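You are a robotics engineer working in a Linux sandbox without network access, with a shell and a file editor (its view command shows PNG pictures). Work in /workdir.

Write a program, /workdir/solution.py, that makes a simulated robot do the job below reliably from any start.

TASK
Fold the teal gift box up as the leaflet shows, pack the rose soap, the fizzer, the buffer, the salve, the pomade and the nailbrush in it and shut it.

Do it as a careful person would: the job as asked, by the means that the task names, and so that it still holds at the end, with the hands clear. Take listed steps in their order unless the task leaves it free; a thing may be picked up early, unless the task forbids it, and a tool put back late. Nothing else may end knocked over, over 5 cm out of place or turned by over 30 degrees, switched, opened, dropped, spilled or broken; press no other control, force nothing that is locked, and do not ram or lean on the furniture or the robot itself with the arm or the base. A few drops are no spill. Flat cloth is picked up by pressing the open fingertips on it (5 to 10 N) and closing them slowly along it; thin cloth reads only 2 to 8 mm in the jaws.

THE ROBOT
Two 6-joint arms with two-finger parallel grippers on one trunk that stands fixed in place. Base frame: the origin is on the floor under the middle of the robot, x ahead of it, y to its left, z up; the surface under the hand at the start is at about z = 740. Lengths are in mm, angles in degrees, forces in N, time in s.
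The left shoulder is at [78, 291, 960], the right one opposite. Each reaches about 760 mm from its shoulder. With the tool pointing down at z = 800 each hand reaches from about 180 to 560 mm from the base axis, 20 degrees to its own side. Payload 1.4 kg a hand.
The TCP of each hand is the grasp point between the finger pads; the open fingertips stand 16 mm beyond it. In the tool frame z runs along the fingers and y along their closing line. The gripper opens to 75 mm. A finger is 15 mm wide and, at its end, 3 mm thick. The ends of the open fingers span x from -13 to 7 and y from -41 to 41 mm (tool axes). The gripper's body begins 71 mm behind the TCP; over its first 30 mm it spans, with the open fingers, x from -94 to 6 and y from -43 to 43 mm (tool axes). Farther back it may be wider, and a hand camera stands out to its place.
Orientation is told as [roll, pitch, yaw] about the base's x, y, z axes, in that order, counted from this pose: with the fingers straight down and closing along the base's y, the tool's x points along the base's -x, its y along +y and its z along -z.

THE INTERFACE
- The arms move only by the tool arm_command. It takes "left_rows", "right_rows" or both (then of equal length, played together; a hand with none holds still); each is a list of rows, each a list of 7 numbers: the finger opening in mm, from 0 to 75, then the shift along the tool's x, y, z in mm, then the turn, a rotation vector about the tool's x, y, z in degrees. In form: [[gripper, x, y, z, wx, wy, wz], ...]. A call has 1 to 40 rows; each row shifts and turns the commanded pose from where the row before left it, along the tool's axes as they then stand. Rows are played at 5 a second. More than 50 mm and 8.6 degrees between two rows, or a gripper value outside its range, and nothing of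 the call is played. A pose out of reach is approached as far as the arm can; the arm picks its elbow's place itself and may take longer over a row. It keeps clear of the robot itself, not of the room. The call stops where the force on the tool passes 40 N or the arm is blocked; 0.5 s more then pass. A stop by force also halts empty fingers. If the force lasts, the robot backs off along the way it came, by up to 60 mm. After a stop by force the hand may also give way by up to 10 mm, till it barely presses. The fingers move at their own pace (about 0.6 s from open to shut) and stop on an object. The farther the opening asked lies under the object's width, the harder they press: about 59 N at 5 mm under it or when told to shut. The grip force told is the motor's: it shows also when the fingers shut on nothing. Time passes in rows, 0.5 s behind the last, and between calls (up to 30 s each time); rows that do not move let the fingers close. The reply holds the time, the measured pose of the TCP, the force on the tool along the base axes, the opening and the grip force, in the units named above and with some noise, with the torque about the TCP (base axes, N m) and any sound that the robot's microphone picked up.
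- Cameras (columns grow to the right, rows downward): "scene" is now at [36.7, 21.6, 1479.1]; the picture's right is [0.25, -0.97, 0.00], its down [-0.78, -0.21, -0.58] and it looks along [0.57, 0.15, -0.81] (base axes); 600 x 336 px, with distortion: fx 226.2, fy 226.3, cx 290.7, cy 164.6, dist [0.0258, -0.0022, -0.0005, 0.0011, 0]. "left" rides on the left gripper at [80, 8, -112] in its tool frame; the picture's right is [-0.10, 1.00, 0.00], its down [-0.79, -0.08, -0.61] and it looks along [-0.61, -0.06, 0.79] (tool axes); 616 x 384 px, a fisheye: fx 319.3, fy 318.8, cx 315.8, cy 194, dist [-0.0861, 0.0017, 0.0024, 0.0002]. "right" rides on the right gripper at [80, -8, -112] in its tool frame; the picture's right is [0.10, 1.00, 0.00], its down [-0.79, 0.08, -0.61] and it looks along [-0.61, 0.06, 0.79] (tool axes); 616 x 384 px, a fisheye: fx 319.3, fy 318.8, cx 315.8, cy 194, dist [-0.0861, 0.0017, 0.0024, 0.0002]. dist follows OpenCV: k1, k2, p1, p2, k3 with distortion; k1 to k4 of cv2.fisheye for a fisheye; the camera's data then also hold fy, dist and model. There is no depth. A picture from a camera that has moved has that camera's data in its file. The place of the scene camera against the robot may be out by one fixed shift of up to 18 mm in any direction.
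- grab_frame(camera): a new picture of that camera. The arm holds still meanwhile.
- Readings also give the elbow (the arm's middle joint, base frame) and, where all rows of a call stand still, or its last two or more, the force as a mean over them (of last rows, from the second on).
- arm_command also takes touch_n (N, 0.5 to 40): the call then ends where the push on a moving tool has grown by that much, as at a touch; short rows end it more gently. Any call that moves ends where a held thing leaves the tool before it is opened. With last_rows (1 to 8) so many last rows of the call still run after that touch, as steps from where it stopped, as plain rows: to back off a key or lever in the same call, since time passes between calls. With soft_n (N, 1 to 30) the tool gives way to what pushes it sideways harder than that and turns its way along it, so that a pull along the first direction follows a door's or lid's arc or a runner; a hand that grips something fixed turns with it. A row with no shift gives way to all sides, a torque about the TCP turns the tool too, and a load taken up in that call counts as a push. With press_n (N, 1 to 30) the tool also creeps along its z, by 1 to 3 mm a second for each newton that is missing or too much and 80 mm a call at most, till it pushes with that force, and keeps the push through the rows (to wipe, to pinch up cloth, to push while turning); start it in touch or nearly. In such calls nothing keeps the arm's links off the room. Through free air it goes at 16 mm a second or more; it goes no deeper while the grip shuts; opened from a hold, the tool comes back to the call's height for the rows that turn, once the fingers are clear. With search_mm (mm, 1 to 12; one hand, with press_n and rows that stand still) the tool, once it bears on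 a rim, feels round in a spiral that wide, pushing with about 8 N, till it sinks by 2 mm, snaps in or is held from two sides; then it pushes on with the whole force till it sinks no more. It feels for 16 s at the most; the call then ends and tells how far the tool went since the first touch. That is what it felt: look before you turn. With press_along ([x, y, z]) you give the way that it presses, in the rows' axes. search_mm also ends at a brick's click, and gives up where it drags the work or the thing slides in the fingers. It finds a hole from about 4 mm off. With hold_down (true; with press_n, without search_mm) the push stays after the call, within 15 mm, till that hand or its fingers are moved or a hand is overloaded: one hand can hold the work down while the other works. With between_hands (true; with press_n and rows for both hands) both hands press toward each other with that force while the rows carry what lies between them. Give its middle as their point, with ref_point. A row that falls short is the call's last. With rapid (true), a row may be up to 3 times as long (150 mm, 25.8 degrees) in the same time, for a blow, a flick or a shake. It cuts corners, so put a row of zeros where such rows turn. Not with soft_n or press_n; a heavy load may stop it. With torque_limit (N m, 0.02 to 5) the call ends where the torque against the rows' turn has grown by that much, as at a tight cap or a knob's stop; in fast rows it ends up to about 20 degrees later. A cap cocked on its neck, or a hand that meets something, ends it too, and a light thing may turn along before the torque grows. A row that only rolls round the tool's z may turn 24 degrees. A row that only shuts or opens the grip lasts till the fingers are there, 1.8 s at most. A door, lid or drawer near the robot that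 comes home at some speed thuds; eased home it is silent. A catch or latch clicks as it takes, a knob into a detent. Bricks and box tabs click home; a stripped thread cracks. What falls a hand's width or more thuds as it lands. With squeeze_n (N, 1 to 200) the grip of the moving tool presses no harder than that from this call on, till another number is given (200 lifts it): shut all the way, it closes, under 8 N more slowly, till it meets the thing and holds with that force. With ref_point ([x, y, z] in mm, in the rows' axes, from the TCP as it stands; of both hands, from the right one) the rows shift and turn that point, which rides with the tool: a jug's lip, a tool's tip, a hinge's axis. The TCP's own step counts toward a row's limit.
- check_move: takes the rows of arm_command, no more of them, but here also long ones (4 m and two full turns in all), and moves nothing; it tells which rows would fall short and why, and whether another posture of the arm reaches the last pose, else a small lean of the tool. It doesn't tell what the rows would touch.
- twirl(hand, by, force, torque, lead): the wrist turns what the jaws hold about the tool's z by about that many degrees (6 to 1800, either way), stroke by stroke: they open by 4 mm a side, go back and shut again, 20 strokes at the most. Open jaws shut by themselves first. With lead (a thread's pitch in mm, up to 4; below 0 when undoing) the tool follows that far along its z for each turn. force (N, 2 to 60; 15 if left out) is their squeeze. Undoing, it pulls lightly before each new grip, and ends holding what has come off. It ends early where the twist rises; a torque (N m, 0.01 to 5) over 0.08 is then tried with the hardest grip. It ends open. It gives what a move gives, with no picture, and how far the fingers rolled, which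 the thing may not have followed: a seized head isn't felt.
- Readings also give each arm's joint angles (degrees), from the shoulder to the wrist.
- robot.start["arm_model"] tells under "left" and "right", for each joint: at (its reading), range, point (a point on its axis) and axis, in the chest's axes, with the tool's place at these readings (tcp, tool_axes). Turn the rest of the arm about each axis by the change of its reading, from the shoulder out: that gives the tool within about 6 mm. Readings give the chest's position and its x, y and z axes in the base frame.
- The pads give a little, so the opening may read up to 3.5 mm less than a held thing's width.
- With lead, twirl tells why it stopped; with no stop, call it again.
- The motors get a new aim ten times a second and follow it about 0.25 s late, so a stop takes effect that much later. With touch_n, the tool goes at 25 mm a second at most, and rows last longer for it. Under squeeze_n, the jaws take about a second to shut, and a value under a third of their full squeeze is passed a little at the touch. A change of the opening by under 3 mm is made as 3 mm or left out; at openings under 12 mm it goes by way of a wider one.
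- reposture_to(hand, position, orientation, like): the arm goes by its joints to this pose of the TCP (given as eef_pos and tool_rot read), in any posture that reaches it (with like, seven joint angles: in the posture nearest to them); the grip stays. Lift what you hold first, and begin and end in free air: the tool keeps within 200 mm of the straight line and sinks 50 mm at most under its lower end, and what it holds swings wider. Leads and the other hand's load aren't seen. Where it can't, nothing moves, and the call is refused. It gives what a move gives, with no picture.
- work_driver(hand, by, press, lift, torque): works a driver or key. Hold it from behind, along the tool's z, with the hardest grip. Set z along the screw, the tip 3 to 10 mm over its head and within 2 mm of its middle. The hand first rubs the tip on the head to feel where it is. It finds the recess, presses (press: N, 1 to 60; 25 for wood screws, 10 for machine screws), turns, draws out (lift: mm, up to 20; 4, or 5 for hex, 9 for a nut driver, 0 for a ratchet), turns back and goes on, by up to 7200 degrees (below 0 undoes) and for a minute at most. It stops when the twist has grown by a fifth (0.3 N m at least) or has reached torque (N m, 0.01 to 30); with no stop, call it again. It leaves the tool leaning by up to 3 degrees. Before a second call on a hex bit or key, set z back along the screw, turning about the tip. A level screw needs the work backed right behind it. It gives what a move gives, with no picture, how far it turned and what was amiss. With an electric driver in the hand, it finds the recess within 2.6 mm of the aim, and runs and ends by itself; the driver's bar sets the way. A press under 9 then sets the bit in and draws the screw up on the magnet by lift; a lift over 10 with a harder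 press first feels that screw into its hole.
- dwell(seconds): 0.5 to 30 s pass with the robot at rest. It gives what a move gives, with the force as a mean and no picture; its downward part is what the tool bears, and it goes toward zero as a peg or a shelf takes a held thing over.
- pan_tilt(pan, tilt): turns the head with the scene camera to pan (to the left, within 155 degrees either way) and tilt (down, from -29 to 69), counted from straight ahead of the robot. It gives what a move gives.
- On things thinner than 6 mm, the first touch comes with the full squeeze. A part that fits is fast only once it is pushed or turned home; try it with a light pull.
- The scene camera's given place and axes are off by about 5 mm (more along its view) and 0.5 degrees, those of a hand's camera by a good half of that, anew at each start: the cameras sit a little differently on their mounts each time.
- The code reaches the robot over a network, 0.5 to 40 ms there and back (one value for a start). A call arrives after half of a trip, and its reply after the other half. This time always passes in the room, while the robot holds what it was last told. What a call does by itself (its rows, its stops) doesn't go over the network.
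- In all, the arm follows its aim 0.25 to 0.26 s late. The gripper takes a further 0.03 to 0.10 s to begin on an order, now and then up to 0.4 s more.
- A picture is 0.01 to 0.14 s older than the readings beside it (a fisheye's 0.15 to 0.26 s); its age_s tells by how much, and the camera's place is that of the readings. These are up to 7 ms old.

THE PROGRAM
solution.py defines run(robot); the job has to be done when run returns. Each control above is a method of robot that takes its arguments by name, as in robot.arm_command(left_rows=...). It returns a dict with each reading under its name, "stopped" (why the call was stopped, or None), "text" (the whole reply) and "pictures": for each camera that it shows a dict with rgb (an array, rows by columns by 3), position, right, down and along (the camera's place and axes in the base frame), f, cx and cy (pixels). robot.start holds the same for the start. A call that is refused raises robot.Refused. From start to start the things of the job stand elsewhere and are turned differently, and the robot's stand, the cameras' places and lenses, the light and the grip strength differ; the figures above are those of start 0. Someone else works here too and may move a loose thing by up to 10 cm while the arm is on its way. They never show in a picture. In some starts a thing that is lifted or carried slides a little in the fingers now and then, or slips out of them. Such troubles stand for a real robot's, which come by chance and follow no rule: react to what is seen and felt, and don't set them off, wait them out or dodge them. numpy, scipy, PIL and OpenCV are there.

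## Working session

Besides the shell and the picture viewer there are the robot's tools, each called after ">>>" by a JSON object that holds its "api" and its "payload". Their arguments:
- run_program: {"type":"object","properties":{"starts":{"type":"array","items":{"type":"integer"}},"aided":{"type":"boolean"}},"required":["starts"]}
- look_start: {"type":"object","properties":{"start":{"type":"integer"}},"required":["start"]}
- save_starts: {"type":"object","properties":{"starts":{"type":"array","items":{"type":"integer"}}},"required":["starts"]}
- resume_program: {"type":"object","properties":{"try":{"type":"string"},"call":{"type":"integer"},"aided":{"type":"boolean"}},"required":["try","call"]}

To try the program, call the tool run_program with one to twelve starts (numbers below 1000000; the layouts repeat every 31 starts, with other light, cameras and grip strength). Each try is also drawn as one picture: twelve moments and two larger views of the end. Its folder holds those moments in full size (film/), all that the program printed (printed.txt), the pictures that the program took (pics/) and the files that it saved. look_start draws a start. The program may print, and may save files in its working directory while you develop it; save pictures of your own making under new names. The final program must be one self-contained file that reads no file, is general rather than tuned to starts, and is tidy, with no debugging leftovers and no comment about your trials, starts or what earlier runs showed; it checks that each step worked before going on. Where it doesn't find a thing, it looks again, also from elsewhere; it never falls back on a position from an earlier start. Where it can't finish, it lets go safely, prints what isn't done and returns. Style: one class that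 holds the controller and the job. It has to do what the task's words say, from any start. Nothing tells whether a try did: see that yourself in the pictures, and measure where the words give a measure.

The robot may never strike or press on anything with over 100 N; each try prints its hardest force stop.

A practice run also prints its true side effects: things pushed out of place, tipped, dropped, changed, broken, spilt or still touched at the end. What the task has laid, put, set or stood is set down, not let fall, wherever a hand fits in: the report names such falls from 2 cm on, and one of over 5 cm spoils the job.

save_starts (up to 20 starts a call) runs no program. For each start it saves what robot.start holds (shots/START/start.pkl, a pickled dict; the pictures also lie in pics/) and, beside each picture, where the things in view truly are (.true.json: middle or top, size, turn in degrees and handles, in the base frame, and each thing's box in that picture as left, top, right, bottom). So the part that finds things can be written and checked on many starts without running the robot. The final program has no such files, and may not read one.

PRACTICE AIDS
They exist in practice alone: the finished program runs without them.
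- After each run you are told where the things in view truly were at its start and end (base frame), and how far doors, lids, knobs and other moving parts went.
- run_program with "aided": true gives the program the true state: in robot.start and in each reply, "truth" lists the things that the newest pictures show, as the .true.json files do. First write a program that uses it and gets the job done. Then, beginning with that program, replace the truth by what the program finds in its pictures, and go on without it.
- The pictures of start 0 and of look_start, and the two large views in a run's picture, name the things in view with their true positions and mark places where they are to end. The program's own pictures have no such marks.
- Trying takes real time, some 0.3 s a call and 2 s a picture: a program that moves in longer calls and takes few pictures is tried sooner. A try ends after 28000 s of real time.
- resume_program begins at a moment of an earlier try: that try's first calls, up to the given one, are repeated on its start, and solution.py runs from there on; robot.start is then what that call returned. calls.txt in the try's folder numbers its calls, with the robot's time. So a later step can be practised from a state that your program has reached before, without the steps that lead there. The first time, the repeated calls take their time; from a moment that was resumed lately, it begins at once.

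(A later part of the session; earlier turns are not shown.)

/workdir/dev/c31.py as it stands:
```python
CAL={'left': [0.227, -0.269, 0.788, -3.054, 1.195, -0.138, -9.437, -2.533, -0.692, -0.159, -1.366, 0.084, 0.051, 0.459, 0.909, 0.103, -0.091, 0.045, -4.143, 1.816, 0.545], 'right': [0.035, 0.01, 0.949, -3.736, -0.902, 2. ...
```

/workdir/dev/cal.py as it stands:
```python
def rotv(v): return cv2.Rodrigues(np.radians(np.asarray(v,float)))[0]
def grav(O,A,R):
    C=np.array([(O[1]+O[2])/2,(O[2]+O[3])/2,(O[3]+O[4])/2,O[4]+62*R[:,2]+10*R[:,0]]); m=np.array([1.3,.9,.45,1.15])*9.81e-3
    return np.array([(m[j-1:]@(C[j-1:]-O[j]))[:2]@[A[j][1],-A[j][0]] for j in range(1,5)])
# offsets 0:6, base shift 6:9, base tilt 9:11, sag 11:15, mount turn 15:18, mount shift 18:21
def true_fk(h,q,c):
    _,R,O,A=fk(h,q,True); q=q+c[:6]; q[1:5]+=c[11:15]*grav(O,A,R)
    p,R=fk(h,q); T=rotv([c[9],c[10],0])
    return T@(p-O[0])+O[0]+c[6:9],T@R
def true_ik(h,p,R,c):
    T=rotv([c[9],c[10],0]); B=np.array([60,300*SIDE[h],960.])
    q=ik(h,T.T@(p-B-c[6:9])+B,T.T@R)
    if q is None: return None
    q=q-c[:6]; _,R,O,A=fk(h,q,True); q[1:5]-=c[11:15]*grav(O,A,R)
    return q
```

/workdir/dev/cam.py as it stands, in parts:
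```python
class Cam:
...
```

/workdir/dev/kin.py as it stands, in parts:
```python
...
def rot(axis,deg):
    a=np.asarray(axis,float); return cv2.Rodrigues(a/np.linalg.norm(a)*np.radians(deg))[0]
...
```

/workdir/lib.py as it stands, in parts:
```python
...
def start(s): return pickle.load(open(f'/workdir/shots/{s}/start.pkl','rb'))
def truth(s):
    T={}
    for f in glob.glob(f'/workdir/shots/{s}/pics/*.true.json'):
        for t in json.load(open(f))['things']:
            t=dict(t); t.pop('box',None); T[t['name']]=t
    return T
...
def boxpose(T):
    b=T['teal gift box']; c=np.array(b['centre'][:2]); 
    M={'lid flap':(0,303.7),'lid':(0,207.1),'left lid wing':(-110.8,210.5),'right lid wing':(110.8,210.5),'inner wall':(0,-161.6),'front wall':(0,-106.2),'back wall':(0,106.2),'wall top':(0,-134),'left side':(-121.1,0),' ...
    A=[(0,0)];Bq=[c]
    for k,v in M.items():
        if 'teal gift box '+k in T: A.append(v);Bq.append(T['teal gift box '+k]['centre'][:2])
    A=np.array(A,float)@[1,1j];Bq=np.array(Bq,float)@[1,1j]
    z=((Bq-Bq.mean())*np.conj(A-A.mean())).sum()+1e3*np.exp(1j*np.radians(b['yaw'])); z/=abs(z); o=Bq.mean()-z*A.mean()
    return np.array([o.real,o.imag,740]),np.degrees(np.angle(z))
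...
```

```bash
cd /workdir && cat flatfit.py t3b.py t4.py t2b.py | cut -c1-260; sed -n '/^def run/,$p' runs/005_start31/solution.py
```

```text
from lib import *
from scipy.optimize import least_squares
exec(open('dev/c31.py').read())
P,N,I=flat_edges()
def match(c,T,V,rad,Pw,Nw):
    uv=c.proj(Pw); t=c.proj(Pw+np.cross(EZ,Nw))-uv; t/=np.linalg.norm(t,axis=1)[:,None]; n=np.column_stack([t[:,1],-t[:,0]]); n*=np.sign(((c.proj(Pw+Nw)-uv)*n).sum(1))[:,None]
    k=np.arange(-rad-4,rad+4.1,.5); G=(uv[:,None]+n[:,None]*k[:,None]).astype(np.float32)
    a=cv2.remap(T,G[...,0],G[...,1],1); v=cv2.remap(V,G[...,0],G[...,1],1)
    g=a[:,6:-10]-a[:,10:-6]; g=g*(v[:,16:]>.99)*(v[:,:-16]>.99)*(a[:,16:]<0)*(a[:,:-16]>15)
    j=g.argmax(1); ok=g.max(1)>12; r=np.arange(len(j))
    w=a[r[:,None],j[:,None]+np.arange(17)]; d=-np.diff(w,axis=1); d=np.maximum(d-.3*d.max(1)[:,None],0)+1e-9
    off=k[j]+(d*(np.arange(16)+.5)).sum(1)/d.sum(1)*.5
    return ok,uv+n*off[:,None],n
def fitpic(h,pic,L,o,yaw):
    Rb=rot(EZ,yaw); Pw=P@Rb.T+o; Nw=N@Rb.T; cal=np.array(CAL[h])
    c=Cam(pic); f=c.rgb.astype(np.float32); T=(f[...,1]+f[...,2])/2-f[...,0]; V=cv2.erode(((f.max(2)>60)|(T>15)).astype(np.float32),np.ones((3,3)))
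    p=np.array(L[h+'_eef_pos']);R=rpy(*L[h+'_tool_rot']); cp=R.T@(c.p-p)+cal[18:21]; cR=rotv(cal[15:18])@R.T@c.R
    p,R=true_fk(h,ik(h,p,R),cal); tip=p+16*R[:,2]; x=np.zeros(6)
    def setp(x): Rr=rotv(x[:3])@R; c.R=Rr@cR; c.p=tip+x[3:]+Rr@(cp-[0,0,16])
    for rad in (20,12,6,3,3):
        setp(x); ok,m,n=match(c,T,V,rad,Pw,Nw)
        def r(x): setp(x); return np.r_[((c.proj(Pw[ok])-m[ok])*n[ok]).sum(1),x*.01*rad]
        s=least_squares(r,x,loss='cauchy',f_scale=rad/6); x=s.x
    return Rb.T@(tip-o),x,ok.sum(),np.median(abs(s.fun))
if __name__=='__main__':
    import sys
    for h,pic,L in pickle.load(open(sys.argv[1]+'/log.pkl','rb')):
        if h=='scene': continue
        o,yaw=boxpose({t['name']:t for t in L['truth']}); print(h,o,*fitpic(h,pic,L,o,yaw),L[h+'_force'])
from lib import *
from scipy.optimize import least_squares
import sys
D=pickle.load(open(f'calb{sys.argv[1]}.pkl','rb'))
np.set_printoptions(precision=2)
def grav(h,q):
    p,R,O,A=fk(h,q,True)
    ms=[(1,1.3,(O[1]+O[2])/2),(2,0.9,(O[2]+O[3])/2),(3,.45,(O[3]+O[4])/2),(4,.4,O[4]+20*R[:,2]),(5,.75,O[4]+85*R[:,2]+15*R[:,0])]
    return np.array([sum(np.cross(c-O[j],[0,0,-9.81*m])@A[j] for k,m,c in ms if k>=j) for j in range(6)])/1000
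for h in HANDS:
    E=[d for d in D if d[0]==h]; pre=[]
    for _,pt,Rt,p0,R0_,L,Pw,m,n,pic in E:
        p=np.array(L[h+'_eef_pos']);R=rpy(*L[h+'_tool_rot']); q=ik(h,p,R)
        _,_,O,A=fk(h,q,True)
        tau=np.array([np.cross(A[j],p-O[j])@L[h+'_force']/1000+A[j]@L[h+'_moment'] for j in range(6)])
        c=Cam({**pic,'rgb':None}); 
        def r(x): c.p=pt+x[3:]; c.R=Rot.from_rotvec(x[:3],degrees=True).as_matrix()@Rt; return ((c.proj(Pw)-m)*n).sum(1)
        J=np.array([(r(e*.01)-r(e*0))/.01 for e in np.eye(6)]).T
        pm=(p0+pt)/2
        ax=lambda a,o:np.r_[a,np.cross(a,pm-o)*np.pi/180]; tr=lambda a:np.r_[0,0,0,a]
        Jq=np.array([ax(A[j],O[j]) for j in range(6)]); g=grav(h,q)
        F={'off':Jq,'mount':np.array([ax(a,pm)*.1 for a in R.T]+[tr(a) for a in R.T]),'sag':Jq[1:5]*g[1:5,None],'scale':Jq*((q-[0,40,80,40,90,0])/57)[:,None],'back':(Jq*np.tanh(g/.05)[:,None])[3:5],'tau':Jq*tau[:,None],'stau':Jq*np.sign(tau)[:,None],
           'bt':np.array([tr(a) for a in np.eye(3)]),'br':np.array([ax(a,O[0]) for a in (EX,EY)]),'len':np.array([tr(unit(O[j+1]-O[j])) for j in range(4)]+[tr(A[1]),tr(A[4])])}
        y=np.r_[Rot.from_matrix(Rt@R0_.T).as_rotvec(degrees=True),pt-p0]
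        C=np.linalg.inv(J.T@J)*.6**2; v=p+30*R[:,2]-p0; K=np.hstack([np.array([np.cross(e,v) for e in np.eye(3)]).T*np.pi/180,np.eye(3)])
        C+=Jq.T@Jq*.03**2
        pre.append((F,y,np.linalg.cholesky(np.linalg.inv(C)).T,K))
    for use in ['bt br sag','bt br sag len','bt br sag scale','bt br sag back','bt br sag stau']:
        U=['off','mount']+use.split()
        As=[np.vstack([F[u] for u in U]).T for F,*_ in pre]
        def fit(skip):
            A=np.vstack([a[2]@A for i,(a,A) in enumerate(zip(pre,As)) if i!=skip]); b=np.concatenate([a[2]@a[1] for i,a in enumerate(pre) if i!=skip])
            x=np.linalg.solve(A.T@A+np.eye(A.shape[1])/9,A.T@b); return x,np.sqrt(np.mean((A@x-b)**2))
        x,chi=fit(-1)
        e=[a[3]@(A@fit(i)[0]-a[1]) for i,(a,A) in enumerate(zip(pre,As))]
        print(h,use,'chi %.2f'%chi,'loo tip',np.sqrt(np.mean(np.square(e),0)))
        if use=='bt br sag back': print('    ',x)
from lib import *
from scipy.optimize import least_squares
D=pickle.load(open('cal31.pkl','rb'))+pickle.load(open('calb31.pkl','rb'))
out={}
for h in HANDS:
    pre=[]
    for hh,pt,Rt,p0,R0_,L,Pw,m,n,pic in D:
        if hh!=h: continue
        p=np.array(L[h+'_eef_pos']);R=rpy(*L[h+'_tool_rot']); pre.append((ik(h,p,R),R.T@(p0-p),R.T@R0_,Cam({**pic,'rgb':None}),Pw[::3],m[::3],n[::3]))
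    def r(x):
        o=[x*.1,x[15:18]*3]
        for q,cp,cR,c,Pw,m,n in pre:
            p,R=true_fk(h,q,x); c.p=p+R@(cp+x[18:21]); c.R=R@rotv(x[15:18])@cR; o.append(((c.proj(Pw)-m)*n).sum(1))
        return np.concatenate(o)
    s=least_squares(r,np.zeros(21),loss='soft_l1'); out[h]=s.x.round(3).tolist(); print(np.median(abs(s.fun)))
open('dev/c31.py','w').write('CAL='+repr(out)+'\n'); print(out)
from lib import *
from scipy.optimize import least_squares
import sys; st=int(sys.argv[1]); log=pickle.load(open(f'runs/005_start{st}/log.pkl','rb'))
o,yaw=boxpose({t['name']:t for l in log for t in l[2]['truth']}); Rb=rot(EZ,yaw); print(o,yaw)
P,N,I=flat_edges(); Pw=P@Rb.T+o; Nw=N@Rb.T
def match(c,T,V,rad):
    uv=c.proj(Pw); t=c.proj(Pw+np.cross(EZ,Nw))-uv; t/=np.linalg.norm(t,axis=1)[:,None]; n=np.column_stack([t[:,1],-t[:,0]]); n*=np.sign(((c.proj(Pw+Nw)-uv)*n).sum(1))[:,None]
    k=np.arange(-rad-4,rad+4.1,.5); G=(uv[:,None]+n[:,None]*k[:,None]).astype(np.float32)
    a=cv2.remap(T,G[...,0],G[...,1],1); v=cv2.remap(V,G[...,0],G[...,1],1)
    g=a[:,6:-10]-a[:,10:-6]; g=g*(v[:,16:]>.99)*(v[:,:-16]>.99)*(a[:,16:]<0)*(a[:,:-16]>15)
    j=g.argmax(1); ok=g.max(1)>12; r=np.arange(len(j))
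    w=a[r[:,None],j[:,None]+np.arange(17)]; d=-np.diff(w,axis=1); d=np.maximum(d-.3*d.max(1)[:,None],0)+1e-9
    off=k[j]+(d*(np.arange(16)+.5)).sum(1)/d.sum(1)*.5
    return ok,uv+n*off[:,None],n
out=[];res={};ims=[]
S=3
Y,X=np.meshgrid(np.arange(-200,335,1/S),np.arange(-160,160,1/S)); GG=np.stack([X,Y,X*0+3],-1)@Rb.T+o
acc=0;wt=0
for i,(h,pic,L) in enumerate(log[:48]):
    c=Cam(pic); f=c.rgb.astype(np.float32); T=(f[...,1]+f[...,2])/2-f[...,0]; V=cv2.erode(((f.max(2)>75)|(T>15)).astype(np.float32),np.ones((3,3)))
    p0,Rr=c.p.copy(),c.R.copy(); x=np.zeros(6)
    def setp(x): c.R=Rr@Rot.from_rotvec(x[:3],degrees=True).as_matrix(); c.p=p0+x[3:]
    for rad in (40,25,12,6,3,3):
        ok,m,n=match(c,T,V,rad)
        def r(x): setp(x); return np.r_[((c.proj(Pw[ok])-m[ok])*n[ok]).sum(1),x*.003*rad]
        s=least_squares(r,x,loss='cauchy',f_scale=rad/6); x=s.x; setp(x)
    e=s.fun[:-6]; sd=np.sqrt(np.diag(np.linalg.inv(s.jac.T@s.jac)))
    if ok.sum()<60 or np.median(abs(e))>.3 or abs(x[:3]).max()>7: print('bad',i,h,ok.sum(),'%.2f'%np.median(abs(e)),x); continue
    Xm=c.onplane(m[ok],743); dd=((Xm-Pw[ok])*Nw[ok]).sum(1)
    for j,d in zip(np.where(ok)[0],dd): res.setdefault(I[j],[]).append(d)
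    out.append((h,c.p,c.R,p0,Rr,L,Pw[ok],m[ok],n[ok],{k:v for k,v in pic.items() if k!='rgb'}))
pickle.dump(out,open(f'calb{st}.pkl','wb'))
def run(robot):
    b=B(robot)
    bx=robot.start['truth'][0]; o=np.array(bx['centre']); Rb=rot(EZ,bx['yaw'])
    rng=np.random.default_rng(int(o[0]))
    tr=[]
    for h in HANDS:
        b.move(h,[280,450*SIDE[h],950],rpy(0,0,0),quiet=True)
    for h in HANDS:
        s=SIDE[h]; n=0
        L=robot.reposture_to(hand=h,position=[300,200*s,900],orientation=[0,0,0]); b.P[h]=np.array([300,200*s,900.]); b.R[h]=rpy(0,0,0)
        while n<24:
            R=rpy(rng.uniform(-35,35),rng.uniform(-35,35),-s*35+rng.uniform(-100,100))
            tgt=o+Rb@[rng.uniform(-90,90),rng.uniform(-150,280),0]
            cam=tgt-R@np.array([-.4,0,.92])*rng.uniform(170,290)
            p=cam-R@np.array([80,8*s,-112])
            if p[2]<790 or p[0]>520 or p[1]*s<-120 or cam[2]<830: continue
            rv=Rot.from_matrix(b.R[h].T@R).as_rotvec()
            path=[(b.P[h]+(p-b.P[h])*t,b.R[h]@Rot.from_rotvec(rv*t).as_matrix()) for t in np.linspace(0.05,1,20)]
            if min(margin(h,*a) for a in path)<5: continue
            L=b.move(h,p,R,g=[0,75,0,40][n%4],quiet=True); b.last=robot.dwell(seconds=0.5); b.snap(h); n+=1
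            tr.append((h,[ik(h,*a) for a in path],{k:v for k,v in L.items() if k.startswith(h)},{k:v for k,v in b.last.items() if k.startswith(h)}))
        b.move(h,[300,250*s,900],rpy(0,0,-30*s),quiet=True)
        b.move(h,[280,450*s,950],rpy(0,0,0),quiet=True)
    for pan,tilt in ((0,58),(20,55),(-20,55),(0,69),(0,45)):
        b.last=robot.pan_tilt(pan=pan,tilt=tilt); b.snap('scene')
    b.save(); pickle.dump(tr,open('tr.pkl','wb'))
```

```bash
cd /workdir && mkdir -p src && cat > src/a_head.py <<'E'
"""Fold the teal mailer box, pack the six toiletries in it and shut it.

Lengths are in mm, angles in degrees, forces in N.  The box frame has its origin under
the middle of the box's floor, x away from the robot, y toward the lid and z up.
"""
from types import SimpleNamespace

import cv2
import numpy as np
from scipy.optimize import least_squares
from scipy.spatial.transform import Rotation

EX, EY, EZ = np.eye(3)
TABLE = 740.0
SIDE = {"left": 1.0, "right": -1.0}
OTHER = {"left": "right", "right": "left"}

TIP = np.array([0.0, 0.0, 16.0])  # between the fingertips, in tool axes
JOINT_LOW = np.array([-148.0, -88.0, 18.0, -88.0, 2.0, -118.0])
JOINT_HIGH = np.array([148.0, 118.0, 150.0, 88.0, 178.0, 118.0])
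JOINT_FRICTION = np.array([0.28, 0.72, 0.55, 0.42, 0.40, 0.45])  # lag it causes
JOINT_STIFFNESS = np.array([80.0, 80.0, 80.0, 40.0, 10.0, 10.0])  # N m / rad
# Arm calibration: joint offsets, base shift, base tilt, sag, camera turn, camera shift.
CAL_MEAN = np.r_[np.zeros(9), 0.0, -1.3, 0.06, 0.05, 0.4, 0.7, np.zeros(6)]
CAL_SPREAD = np.r_[[3.0] * 6, [15.0] * 3, 0.7, 0.7, 0.05, 0.1, 0.3, 0.5, [0.4] * 3, [4.0] * 3]

CARD = 3.0


def unit(v):
    v = np.asarray(v, float)
    return v / np.linalg.norm(v, axis=-1, keepdims=True)


def cos(a):
    return np.cos(np.radians(a))


def sin(a):
    return np.sin(np.radians(a))


def turn(vector):
    """Matrix of a rotation vector."""
    return cv2.Rodrigues(np.radians(np.asarray(vector, float)))[0]


def turn_vector(matrix):
    return Rotation.from_matrix(matrix).as_rotvec(degrees=True)


def tool_axes(along, camera_side):
    """Tool orientation from the way the fingers point and the side its camera is on."""
    z = unit(along)
    x = unit(camera_side - np.dot(camera_side, z) * z)
    return np.column_stack([x, np.cross(z, x), z])


def frame(axes, origin):
    T = np.eye(4)
    T[:3, :3], T[:3, 3] = axes, origin
    return T


def place(T, points):
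    return np.asarray(points, float) @ T[:3, :3].T + T[:3, 3]


def inverse_kinematics(hand, p, R):
    """Joint angles of the nominal arm for a TCP pose, None if it is too far."""
    s, x, z = SIDE[hand], R[:, 0], R[:, 2]
    wrist = p - 166.2 * z - 44.0 * x - [60.0, 300.0 * s, 960.0]
    azimuth = np.arctan2(wrist[1], wrist[0])
    out = np.array([np.cos(azimuth), np.sin(azimuth), 0.0])
    across = np.array([-out[1], out[0], 0.0])
    pitch = np.arctan2(z @ out, z[2]) % (2 * np.pi)
    r = wrist @ out - 73.9 * np.sin(pitch) - 20.0
    h = wrist[2] - 73.9 * np.cos(pitch)
    bend = (r * r + h * h - 264.0**2 - 252.2**2) / (2 * 264.0 * 252.2)
    if abs(bend) > 1:
        return None
    elbow = np.arccos(bend)
    q2 = np.arctan2(r, h) - np.arctan2(252.2 * np.sin(elbow), 264.0 + 252.2 * bend)
    q3 = elbow + np.radians(13.76)
    lean = np.arcsin(np.clip(z @ across, -1, 1))
    link = out * np.sin(pitch) + EZ * np.cos(pitch)
    x0 = out * np.cos(pitch) - EZ * np.sin(pitch)
    y0 = across * np.cos(lean) - link * np.sin(lean)
    roll = np.arctan2(x @ y0, x @ x0)
    return np.degrees([-s * azimuth, q2, q3, pitch - q2 - q3, np.pi / 2 + s * lean, -s * roll])


def forward_kinematics(hand, q):
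    """TCP, tool axes, joint places and joint axes of the nominal arm."""
    s = SIDE[hand]
    out = np.array([cos(q[0]), -s * sin(q[0]), 0.0])
    across = np.array([-out[1], out[0], 0.0])
    pitch = q[1] + q[2] + q[3]
    upper, fore, link, x0 = (
        out * sin(a) + EZ * cos(a) for a in (q[1], q[1] + q[2] - 13.76, pitch, pitch + 90)
    )
    foot = np.array([60.0, 300.0 * s, 960.0])
    places = np.cumsum([foot, 20.0 * out, 264.0 * upper, 252.2 * fore, 73.9 * link, 0 * out], 0)
    lean = s * (q[4] - 90)
    z = link * cos(lean) + across * sin(lean)
    y0 = across * cos(lean) - link * sin(lean)
    x, y = x0 * cos(q[5]) - s * y0 * sin(q[5]), y0 * cos(q[5]) + s * x0 * sin(q[5])
    axes = np.array([-s * EZ, across, across, across, -s * x0, -s * z])
    return places[4] + 166.2 * z + 44.0 * x, np.column_stack([x, y, z]), places, axes


def joint_errors(hand, q, cal):
    """True minus read joint angles: fixed offsets and the sag under the arm's weight."""
    _, R, places, axes = forward_kinematics(hand, q)
    middles = np.vstack([(places[1:4] + places[2:5]) / 2, places[4] + R @ [10.0, 0.0, 62.0]])
    weights = np.array([1.3, 0.9, 0.45, 1.15]) * 9.81e-3
    errors = cal[:6].copy()
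    for j in range(1, 5):
        lever = weights[j - 1 :] @ (middles[j - 1 :] - places[j])
        errors[j] += cal[10 + j] * (lever[0] * axes[j, 1] - lever[1] * axes[j, 0])
    return errors


def true_pose(hand, q, cal):
    """Calibrated TCP, tool axes and joint places for joint readings."""
    p, R, places, _ = forward_kinematics(hand, q + joint_errors(hand, q, cal))
    tilt = turn([cal[9], cal[10], 0.0])
    T = frame(tilt, places[0] + cal[6:9] - tilt @ places[0])
    return place(T, p), tilt @ R, place(T, places)


def true_joints(hand, p, R, cal):
    """Joint readings that put the real TCP at a pose, None if it is too far."""
    tilt = turn([cal[9], cal[10], 0.0])
    foot = np.array([60.0, 300.0 * SIDE[hand], 960.0])
    q = inverse_kinematics(hand, tilt.T @ (p - foot - cal[6:9]) + foot, tilt.T @ R)
    return None if q is None else q - joint_errors(hand, q - cal[:6], cal)


def joint_margin(q):
    return -99.0 if q is None else min((q - JOINT_LOW).min(), (JOINT_HIGH - q).min())


def arm_spheres(hand, q, cal, opening):
    """Rows of x, y, z, radius that cover fingers, gripper, camera and arm."""
    s = SIDE[hand]
    spheres = []
    for back in (3, 10, 18, 27, 38, 52, 70):
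        radius = 2.5 + 0.15 * back
        for x in np.linspace(9 - radius, radius - 5 - 0.69 * back, 2 if back < 15 else 4):
            y = opening / 2 + radius - 1
            spheres += [(x, y, 16 - back, radius), (x, -y, 16 - back, radius)]
    spheres += [(x, y, -86, 17) for x in (-79, -56, -32, -9) for y in (-28, 0, 28)]
    spheres += [(-44, 0, z, 32) for z in (-112, -138, -164)]
    spheres += [(x, 8 * s, -127, 9) for x in range(0, 72, 12)] + [(88, 8 * s, -122, 22)]
    spheres = np.array(spheres, float)
    p, R, places = true_pose(hand, q, cal)
    spheres[:, :3] = spheres[:, :3] @ R.T + p
    motor = s * forward_kinematics(hand, q)[3][4]
    links = [(*(places[4] + 50 * motor), 33), (*((places[3] + places[4]) / 2 + 30 * motor), 30)]
    links += [(*c, 40) for c in np.linspace(places[3], places[2], 8)]
    links += [(*c, 50) for c in np.linspace(places[2], places[1], 6)]
    return np.vstack([spheres, links])


def make_panels():
    """The flat blank: each panel's parent, crease, outward direction, length and outline."""

    def mirrored(points):
        return [(-x, y) for x, y in points[::-1]]

    def panel(parent, crease, outward, outline):
        outline = np.array(outline, float)
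        return SimpleNamespace(
            parent=parent,
            crease=np.array([*crease, CARD / 2]),
            outward=np.array([*outward, 0.0]),
            length=((outline - crease) @ outward).max(),
            outline=outline,
        )

    middle = {
        "floor": (None, 0.0, 1, [(96.5, -81.6), (96.5, 81.6)]),
        "front wall": ("floor", -81.6, -1, [(96.5, -130.7), (96.5, -81.6)]),
        "rim": ("front wall", -130.7, -1, [(94, -137.3), (94, -130.7)]),
        "inner wall": ("rim", -137.3, -1, [(91, -183.3), (94, -137.3)]),
        "back wall": ("floor", 81.6, 1, [(95.5, 81.6), (95.5, 130.6)]),
        "lid": ("back wall", 130.6, 1, [(92, 130.6), (92, 283.7)]),
        "flap": ("lid", 283.7, 1, [(87, 283.7), (75, 324.7)]),
    }
    panels = {
        name: panel(parent, (0, y), (0, way), half + mirrored(half))
        for name, (parent, y, way, half) in middle.items()
    }
    wall = [(96.5, -78), (145.6, -78), (145.6, 78), (96.5, 78)]
    front_ear = [(99, -78), (99, -137.5), (133, -137.5), (144, -119), (144, -78)]
    back_ear = [(99, 78), (144, 78), (144, 117), (133, 134.5), (99, 134.5)]
    wing = [(92, 137.5), (100, 139.5), (108, 144), (117.5, 154.5), (133, 181), (133, 261)]
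    for side, s, shape in (("near", -1, mirrored), ("far", 1, list)):
        name = side + " wall"
        panels[name] = panel("floor", (96.5 * s, 0), (s, 0), shape(wall))
        panels[side + " front ear"] = panel(name, (121 * s, -78), (0, -1), shape(front_ear))
        panels[side + " back ear"] = panel(name, (121 * s, 78), (0, 1), shape(back_ear))
        panels[side + " wing"] = panel("lid", (92 * s, 221), (s, 0), shape(wing + [(92, 276.5)]))
    return panels


PANELS = make_panels()
CREASES = list(PANELS)[1:]


def panel_frames(box, angles):
    """For each panel the transform from the flat blank to where it is folded to."""
    frames = {"floor": box}
    for name in CREASES:
        panel = PANELS[name]
        R = turn(angles[name] * np.array([panel.outward[1], -panel.outward[0], 0.0]))
        frames[name] = frames[panel.parent] @ frame(R, panel.crease - R @ panel.crease)
    return frames


def make_edges():
    """Points and outward normals along every panel's outline, and the panels' face planes."""
    points, normals, owners, planes = [], [], [], []
    carried = np.zeros((len(PANELS), len(CREASES)))
    for index, (name, panel) in enumerate(PANELS.items()):
        faces = [(0, 0, -1, 0)]
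        for a, b in zip(panel.outline, np.roll(panel.outline, -1, 0)):
            length = np.linalg.norm(b - a)
            normal = np.array([b[1] - a[1], a[0] - b[0]]) / length
            faces.append((*normal, 0, -normal @ a))
            for t in np.linspace(3, length - 3, max(1, int(length / 5))):
                points.append((*(a + (b - a) * t / length), CARD / 2))
                normals.append((*normal, 0))
                owners.append(index)
        planes.append(faces + [(0, 0, 1, -CARD)] * (9 - len(faces)))
        while name != "floor":
            carried[index, CREASES.index(name)] = 1
            name = PANELS[name].parent
    return SimpleNamespace(
        points=np.array(points),
        normals=np.array(normals),
        owners=np.array(owners),
        planes=np.array(planes, float),
        carried=carried,
    )


EDGES = make_edges()


def cast(eye, rays, frames):
    """Distance along each ray to each of the panels in frames, infinite for a miss."""
    planes = np.array(
        [EDGES.planes[list(PANELS).index(n)] @ np.linalg.inv(T) for n, T in frames.items()]
    )
    slope = planes[..., :3] @ rays.T
    t = -(planes @ [*eye, 1.0])[..., None] / (slope + 1e-12)
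    enter = np.where(slope < 0, t, 0.0).max(1)
    leave = np.where(slope >= 0, t, np.inf).min(1)
    return np.where(enter < leave, enter, np.inf)


def project(view, points):
    """Pixels of points of the room."""
    X = (np.asarray(points, float) - view.eye) @ view.axes
    k = view.distortion
    if view.fisheye:
        r = np.hypot(X[..., 0], X[..., 1]) + 1e-9
        t = np.minimum(np.arctan2(r, X[..., 2]), 1.5)
        flat = X[..., :2] * (t * np.polyval([*k[3::-1], 1], t * t) / r)[..., None]
    else:
        x, y = (X[..., i] / np.maximum(X[..., 2], 1) for i in (0, 1))
        r2 = np.minimum(x * x + y * y, 4)
        gain = np.polyval([k[4], k[1], k[0], 1], r2) + 2 * (k[2] * y + k[3] * x)
        flat = np.stack([x * gain + k[3] * r2, y * gain + k[2] * r2], -1)
    return flat * view.focal + view.centre


def sight_lines(view, pixels):
    """Unit rays through pixels, in the room's axes."""
    pixels = np.asarray(pixels, float).reshape(-1, 1, 2)
    K = np.diag([*view.focal, 1.0])
    K[:2, 2] = view.centre
    if view.fisheye:
        flat = cv2.fisheye.undistortPoints(pixels, K, view.distortion[:4])
    else:
        flat = cv2.undistortPoints(pixels, K, view.distortion)
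    return unit(np.column_stack([flat[:, 0], np.ones(len(flat))])) @ view.axes.T


def at_height(view, rays, z):
    return view.eye + rays * ((z - view.eye[2]) / np.minimum(rays[:, 2], -1e-3))[:, None]


def sample(image, pixels):
    pixels = pixels.astype(np.float32)
    return cv2.remap(image, pixels[..., 0], pixels[..., 1], cv2.INTER_LINEAR, None, 1)


def unhidden(view, rays):
    """Which rays lie in the picture and pass clear of the robot's arms."""
    pixels = project(view, view.eye + 100 * rays)
    inside = ((pixels > 5) & (pixels < np.array(view.rgb.shape[1::-1]) - 6)).all(1)
    offsets = view.arms[:, :3] - view.eye
    distances = np.linalg.norm(offsets, axis=1)
    outside = distances > view.arms[:, 3] + 15
    widths = (view.arms[outside, 3] + 2) / distances[outside] + 0.01
    hidden = (rays @ unit(offsets[outside]).T > np.sqrt(1 - widths**2)).any(1)
    return inside & ~hidden & (rays @ view.axes[:, 2] > 0.5)


def outline(view, frames):
    """The box's edge points that should show against the background or against other panels.

    Gives the points, the directions away from the card, the panels they belong to and
    whether they stand against the background.
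    """
    T = np.array(list(frames.values()))[EDGES.owners]
    middle = np.einsum("nij,nj->ni", T[:, :3, :3], EDGES.points) + T[:, :3, 3]
    side = np.einsum("nij,nj->ni", T[:, :3, :3], EDGES.normals)
    face = T[:, :3, 2]
    rays = unit(middle - view.eye)
    face = -face * np.sign((rays * face).sum(1) * (rays * side).sum(1))[:, None]
    points = middle + face * CARD / 2
    away = unit(np.cross(np.cross(side, face), rays) + 1e-9)
    away *= np.sign((away * (side + face)).sum(1))[:, None]
    rays = unit(points - view.eye)
    keep = unhidden(view, rays)
    points, away, rays, owners = points[keep], away[keep], rays[keep], EDGES.owners[keep]
    behind = np.min([cast(view.eye, rays + away * gap, frames) for gap in (0.003, 0.014)], (0, 1))
    keep = behind > np.linalg.norm(points - view.eye, axis=1) + 10
    return points[keep], away[keep], owners[keep], np.isinf(behind[keep])


def find_edges(view, points, away, free, reach):
    """Look across each expected edge for the real one.  Gives its pixel and if it was found."""
    pixels = project(view, points)
    across = unit(project(view, points + away) - pixels)
    steps = np.arange(-reach - 3, reach + 3.1, 0.5)
    lines = pixels[:, None] + across[:, None] * steps[:, None]
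    colour, teal = sample(view.rgb, lines), sample(view.teal, lines)
    change = np.linalg.norm(colour[:, 8:-4] - colour[:, 4:-8], axis=2)
    inner, outer = teal[:, :-12] > 0.5, teal[:, 12:] > 0.5
    peak = (change >= np.roll(change, 1, 1)) & (change >= np.roll(change, -1, 1))
    contrast = np.where(free[:, None], teal[:, 3:-9] - teal[:, 9:-3], change / 40)
    score = contrast * (inner & (outer != free[:, None]) & peak & (contrast > 0.2))
    best = (score / (1 + (steps[6:-6] / reach) ** 2)).argmax(1)
    rows = np.arange(len(best))
    near = colour[rows[:, None], best[:, None] + np.arange(13)]
    slope = np.einsum("nkc,nc->nk", np.diff(near, axis=1), near[:, 8] - near[:, 4])
    slope = np.maximum(slope - 0.4 * slope.max(1)[:, None], 0) + 1e-9
    offset = steps[best] + slope @ (np.arange(12) * 0.5 + 0.25) / slope.sum(1)
    return pixels + across * offset[:, None], score[rows, best] > 0


def fit_box(view, box, angles, pivot, spread, reaches):
    """Fit the box's pose and crease angles to its edges in one picture.

    spread is how far the guess may be out: three shifts, three turns about pivot, then the
    creases.  reaches are the search distances in pixels, from coarse to fine.
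    """
    change = np.zeros(len(spread))
    fit = SimpleNamespace(quality=0.0)
    for reach in (*reaches, None):
        R = turn(change[3:6])
        fit.box = frame(R, pivot + change[:3] - R @ pivot) @ box
        fit.angles = {n: angles[n] + d for n, d in zip(CREASES, change[6:])}
        if reach is None:
            return fit
        frames = panel_frames(fit.box, fit.angles)
        points, away, owners, free = outline(view, frames)
        fit.quality = 0.0
        if free.sum() < 25:
            return fit
        pixels, found = find_edges(view, points, away, free, reach)
        found &= free | (reach <= 4)
        if found.sum() < 20:
            return fit
        expected = free.sum()
        points, away, owners, free = points[found], away[found], owners[found], free[found]
        error = (sight_lines(view, pixels[found]) - unit(points - view.eye)) * away
        error = error.sum(1) * view.focal[0]
        gain = away * (view.focal[0] / np.linalg.norm(points - view.eye, axis=1))[:, None]
        J = [*gain.T, *np.radians(np.cross(points - pivot, gain)).T]
        for name, carried in zip(CREASES, EDGES.carried[owners].T):
            T = frames[name]
            arm = points - place(T, PANELS[name].crease)
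            axis = np.cross(T[:3, :3] @ PANELS[name].outward, T[:3, 2])
            J.append(np.radians(np.cross(arm, gain) @ axis) * carried)
        J = np.array(J).T
        step = np.zeros(len(spread))
        for scale in reach * np.array([1.0, 0.5, 0.25, 0.25]):
            weight = np.where(free, 1.0, 0.3) / (1 + ((error - J @ step) / scale) ** 2) ** 2
            fit.information = J.T @ (J * weight[:, None]) * (3 / reach)
            total = fit.information + np.diag(spread**-2.0)
            pull = J.T @ (weight * error) * (3 / reach) - change / spread**2
            step = np.linalg.solve(total, pull)
        change += step
        fit.spread = np.sqrt(np.diag(np.linalg.inv(total)))
        fit.quality = (free & (abs(error - J @ step) < 1.5)).sum() / expected


E
cat > t6.py <<'E'
import pickle,glob,time,sys
exec(open('src/a_head.py').read()); exec(open('dev/c31.py').read())
np.set_printoptions(precision=2,suppress=True,linewidth=200)
import lib
for s in range(0,40,2):
    S=lib.start(s); o,yaw=lib.boxpose(lib.truth(s)); out=[]
    for cam,pic in S['pictures'].items():
        c=lib.Cam(pic); Y,X=np.meshgrid(np.arange(-170,300,4),np.arange(-75,75,4)); G=np.stack([X,Y,X*0+3],-1)@lib.rot(EZ,yaw).T+o
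        v=c.sample(G).reshape(-1,3).astype(float); t=(v[:,1]+v[:,2]-2*v[:,0])/(v.sum(1)+15); v=v[t>.3]
        if len(v)>200: out.append(f'{cam} {np.median(v,0)} {np.percentile(t[t>.3],[5,50,95])}')
    print(s,*out)
E
python3 t6.py
```

```text
0 scene [ 41.  93. 102.] [0.4 0.4 0.5] right [41. 86. 90.] [0.4 0.4 0.4] left [ 51.5 106.  111. ] [0.4 0.4 0.4]
2 scene [34. 83. 99.] [0.4 0.5 0.5] right [ 48. 100. 114.] [0.4 0.4 0.5] left [ 42.  91. 101.] [0.4 0.4 0.5]
4 scene [45. 92. 96.] [0.4 0.4 0.4] right [ 50. 100. 104.] [0.4 0.4 0.4] left [29. 63. 65.] [0.3 0.4 0.4]
6 scene [ 47.  95. 102.] [0.4 0.4 0.4] right [ 56. 117. 124.] [0.4 0.4 0.4] left [ 45.  94. 102.] [0.4 0.4 0.4]
8 scene [ 45. 101. 113.] [0.4 0.4 0.5] right [ 57. 122. 136.] [0.4 0.4 0.5] left [ 47.  98. 105.] [0.4 0.4 0.4]
10 scene [ 48. 100. 103.] [0.4 0.4 0.4] right [44. 93. 94.] [0.4 0.4 0.4] left [34. 74. 76.] [0.4 0.4 0.4]
12 scene [ 50. 104. 106.] [0.3 0.4 0.4] right [ 54. 100.  97.] [0.3 0.3 0.4] left [ 53. 105. 104.] [0.3 0.4 0.4]
14 scene [ 51. 105. 112.] [0.4 0.4 0.4] right [ 48.  99. 106.] [0.4 0.4 0.4] left [ 56. 107. 110.] [0.3 0.4 0.4]
16 scene [42. 85. 86.] [0.3 0.4 0.4] right [ 46.  99. 107.] [0.4 0.4 0.4] left [44. 90. 91.] [0.3 0.4 0.4]
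18 scene [ 55. 106. 106.] [0.3 0.4 0.4] right [ 56. 107. 106.] [0.3 0.4 0.4] left [39. 81. 82.] [0.3 0.4 0.4]
20 scene [43. 94. 96.] [0.4 0.4 0.4] right [ 47.  98. 100.] [0.4 0.4 0.4] left [ 48. 102. 106.] [0.4 0.4 0.4]
22 scene [43. 88. 91.] [0.4 0.4 0.4] right [ 51. 103. 108.] [0.4 0.4 0.4] left [ 55. 107. 109.] [0.3 0.4 0.4]
24 scene [ 48.  95. 100.] [0.4 0.4 0.4] right [44. 91. 97.] [0.4 0.4 0.4] left [ 46.  99. 108.] [0.4 0.4 0.5]
26 scene [ 50. 108. 115.] [0.4 0.4 0.4] right [ 54. 111. 117.] [0.4 0.4 0.4] left [ 55. 103.  98.] [0.3 0.3 0.4]
28 scene [43. 83. 82.] [0.3 0.4 0.4] right [ 55. 108. 113.] [0.3 0.4 0.4] left [43. 82. 81.] [0.3 0.3 0.4]
30 scene [50. 98. 99.] [0.3 0.4 0.4] right [ 52. 101.  99.] [0.3 0.4 0.4] left [ 55. 105. 101.] [0.3 0.3 0.4]
32 scene [37. 82. 89.] [0.4 0.4 0.5] right [ 50. 105. 114.] [0.4 0.4 0.4] left [ 48. 101. 110.] [0.4 0.4 0.4]
34 scene [43. 93. 99.] [0.4 0.4 0.4] right [40. 88. 92.] [0.4 0.4 0.5] left [49. 98. 99.] [0.3 0.4 0.4]
36 scene [ 47.  96. 106.] [0.4 0.4 0.5] right [46. 92. 99.] [0.4 0.4 0.4] left [47. 91. 98.] [0.4 0.4 0.4]
38 scene [42. 81. 78.] [0.3 0.3 0.4] right [49. 96. 94.] [0.3 0.4 0.4] left [43. 87. 88.] [0.3 0.4 0.4]
```

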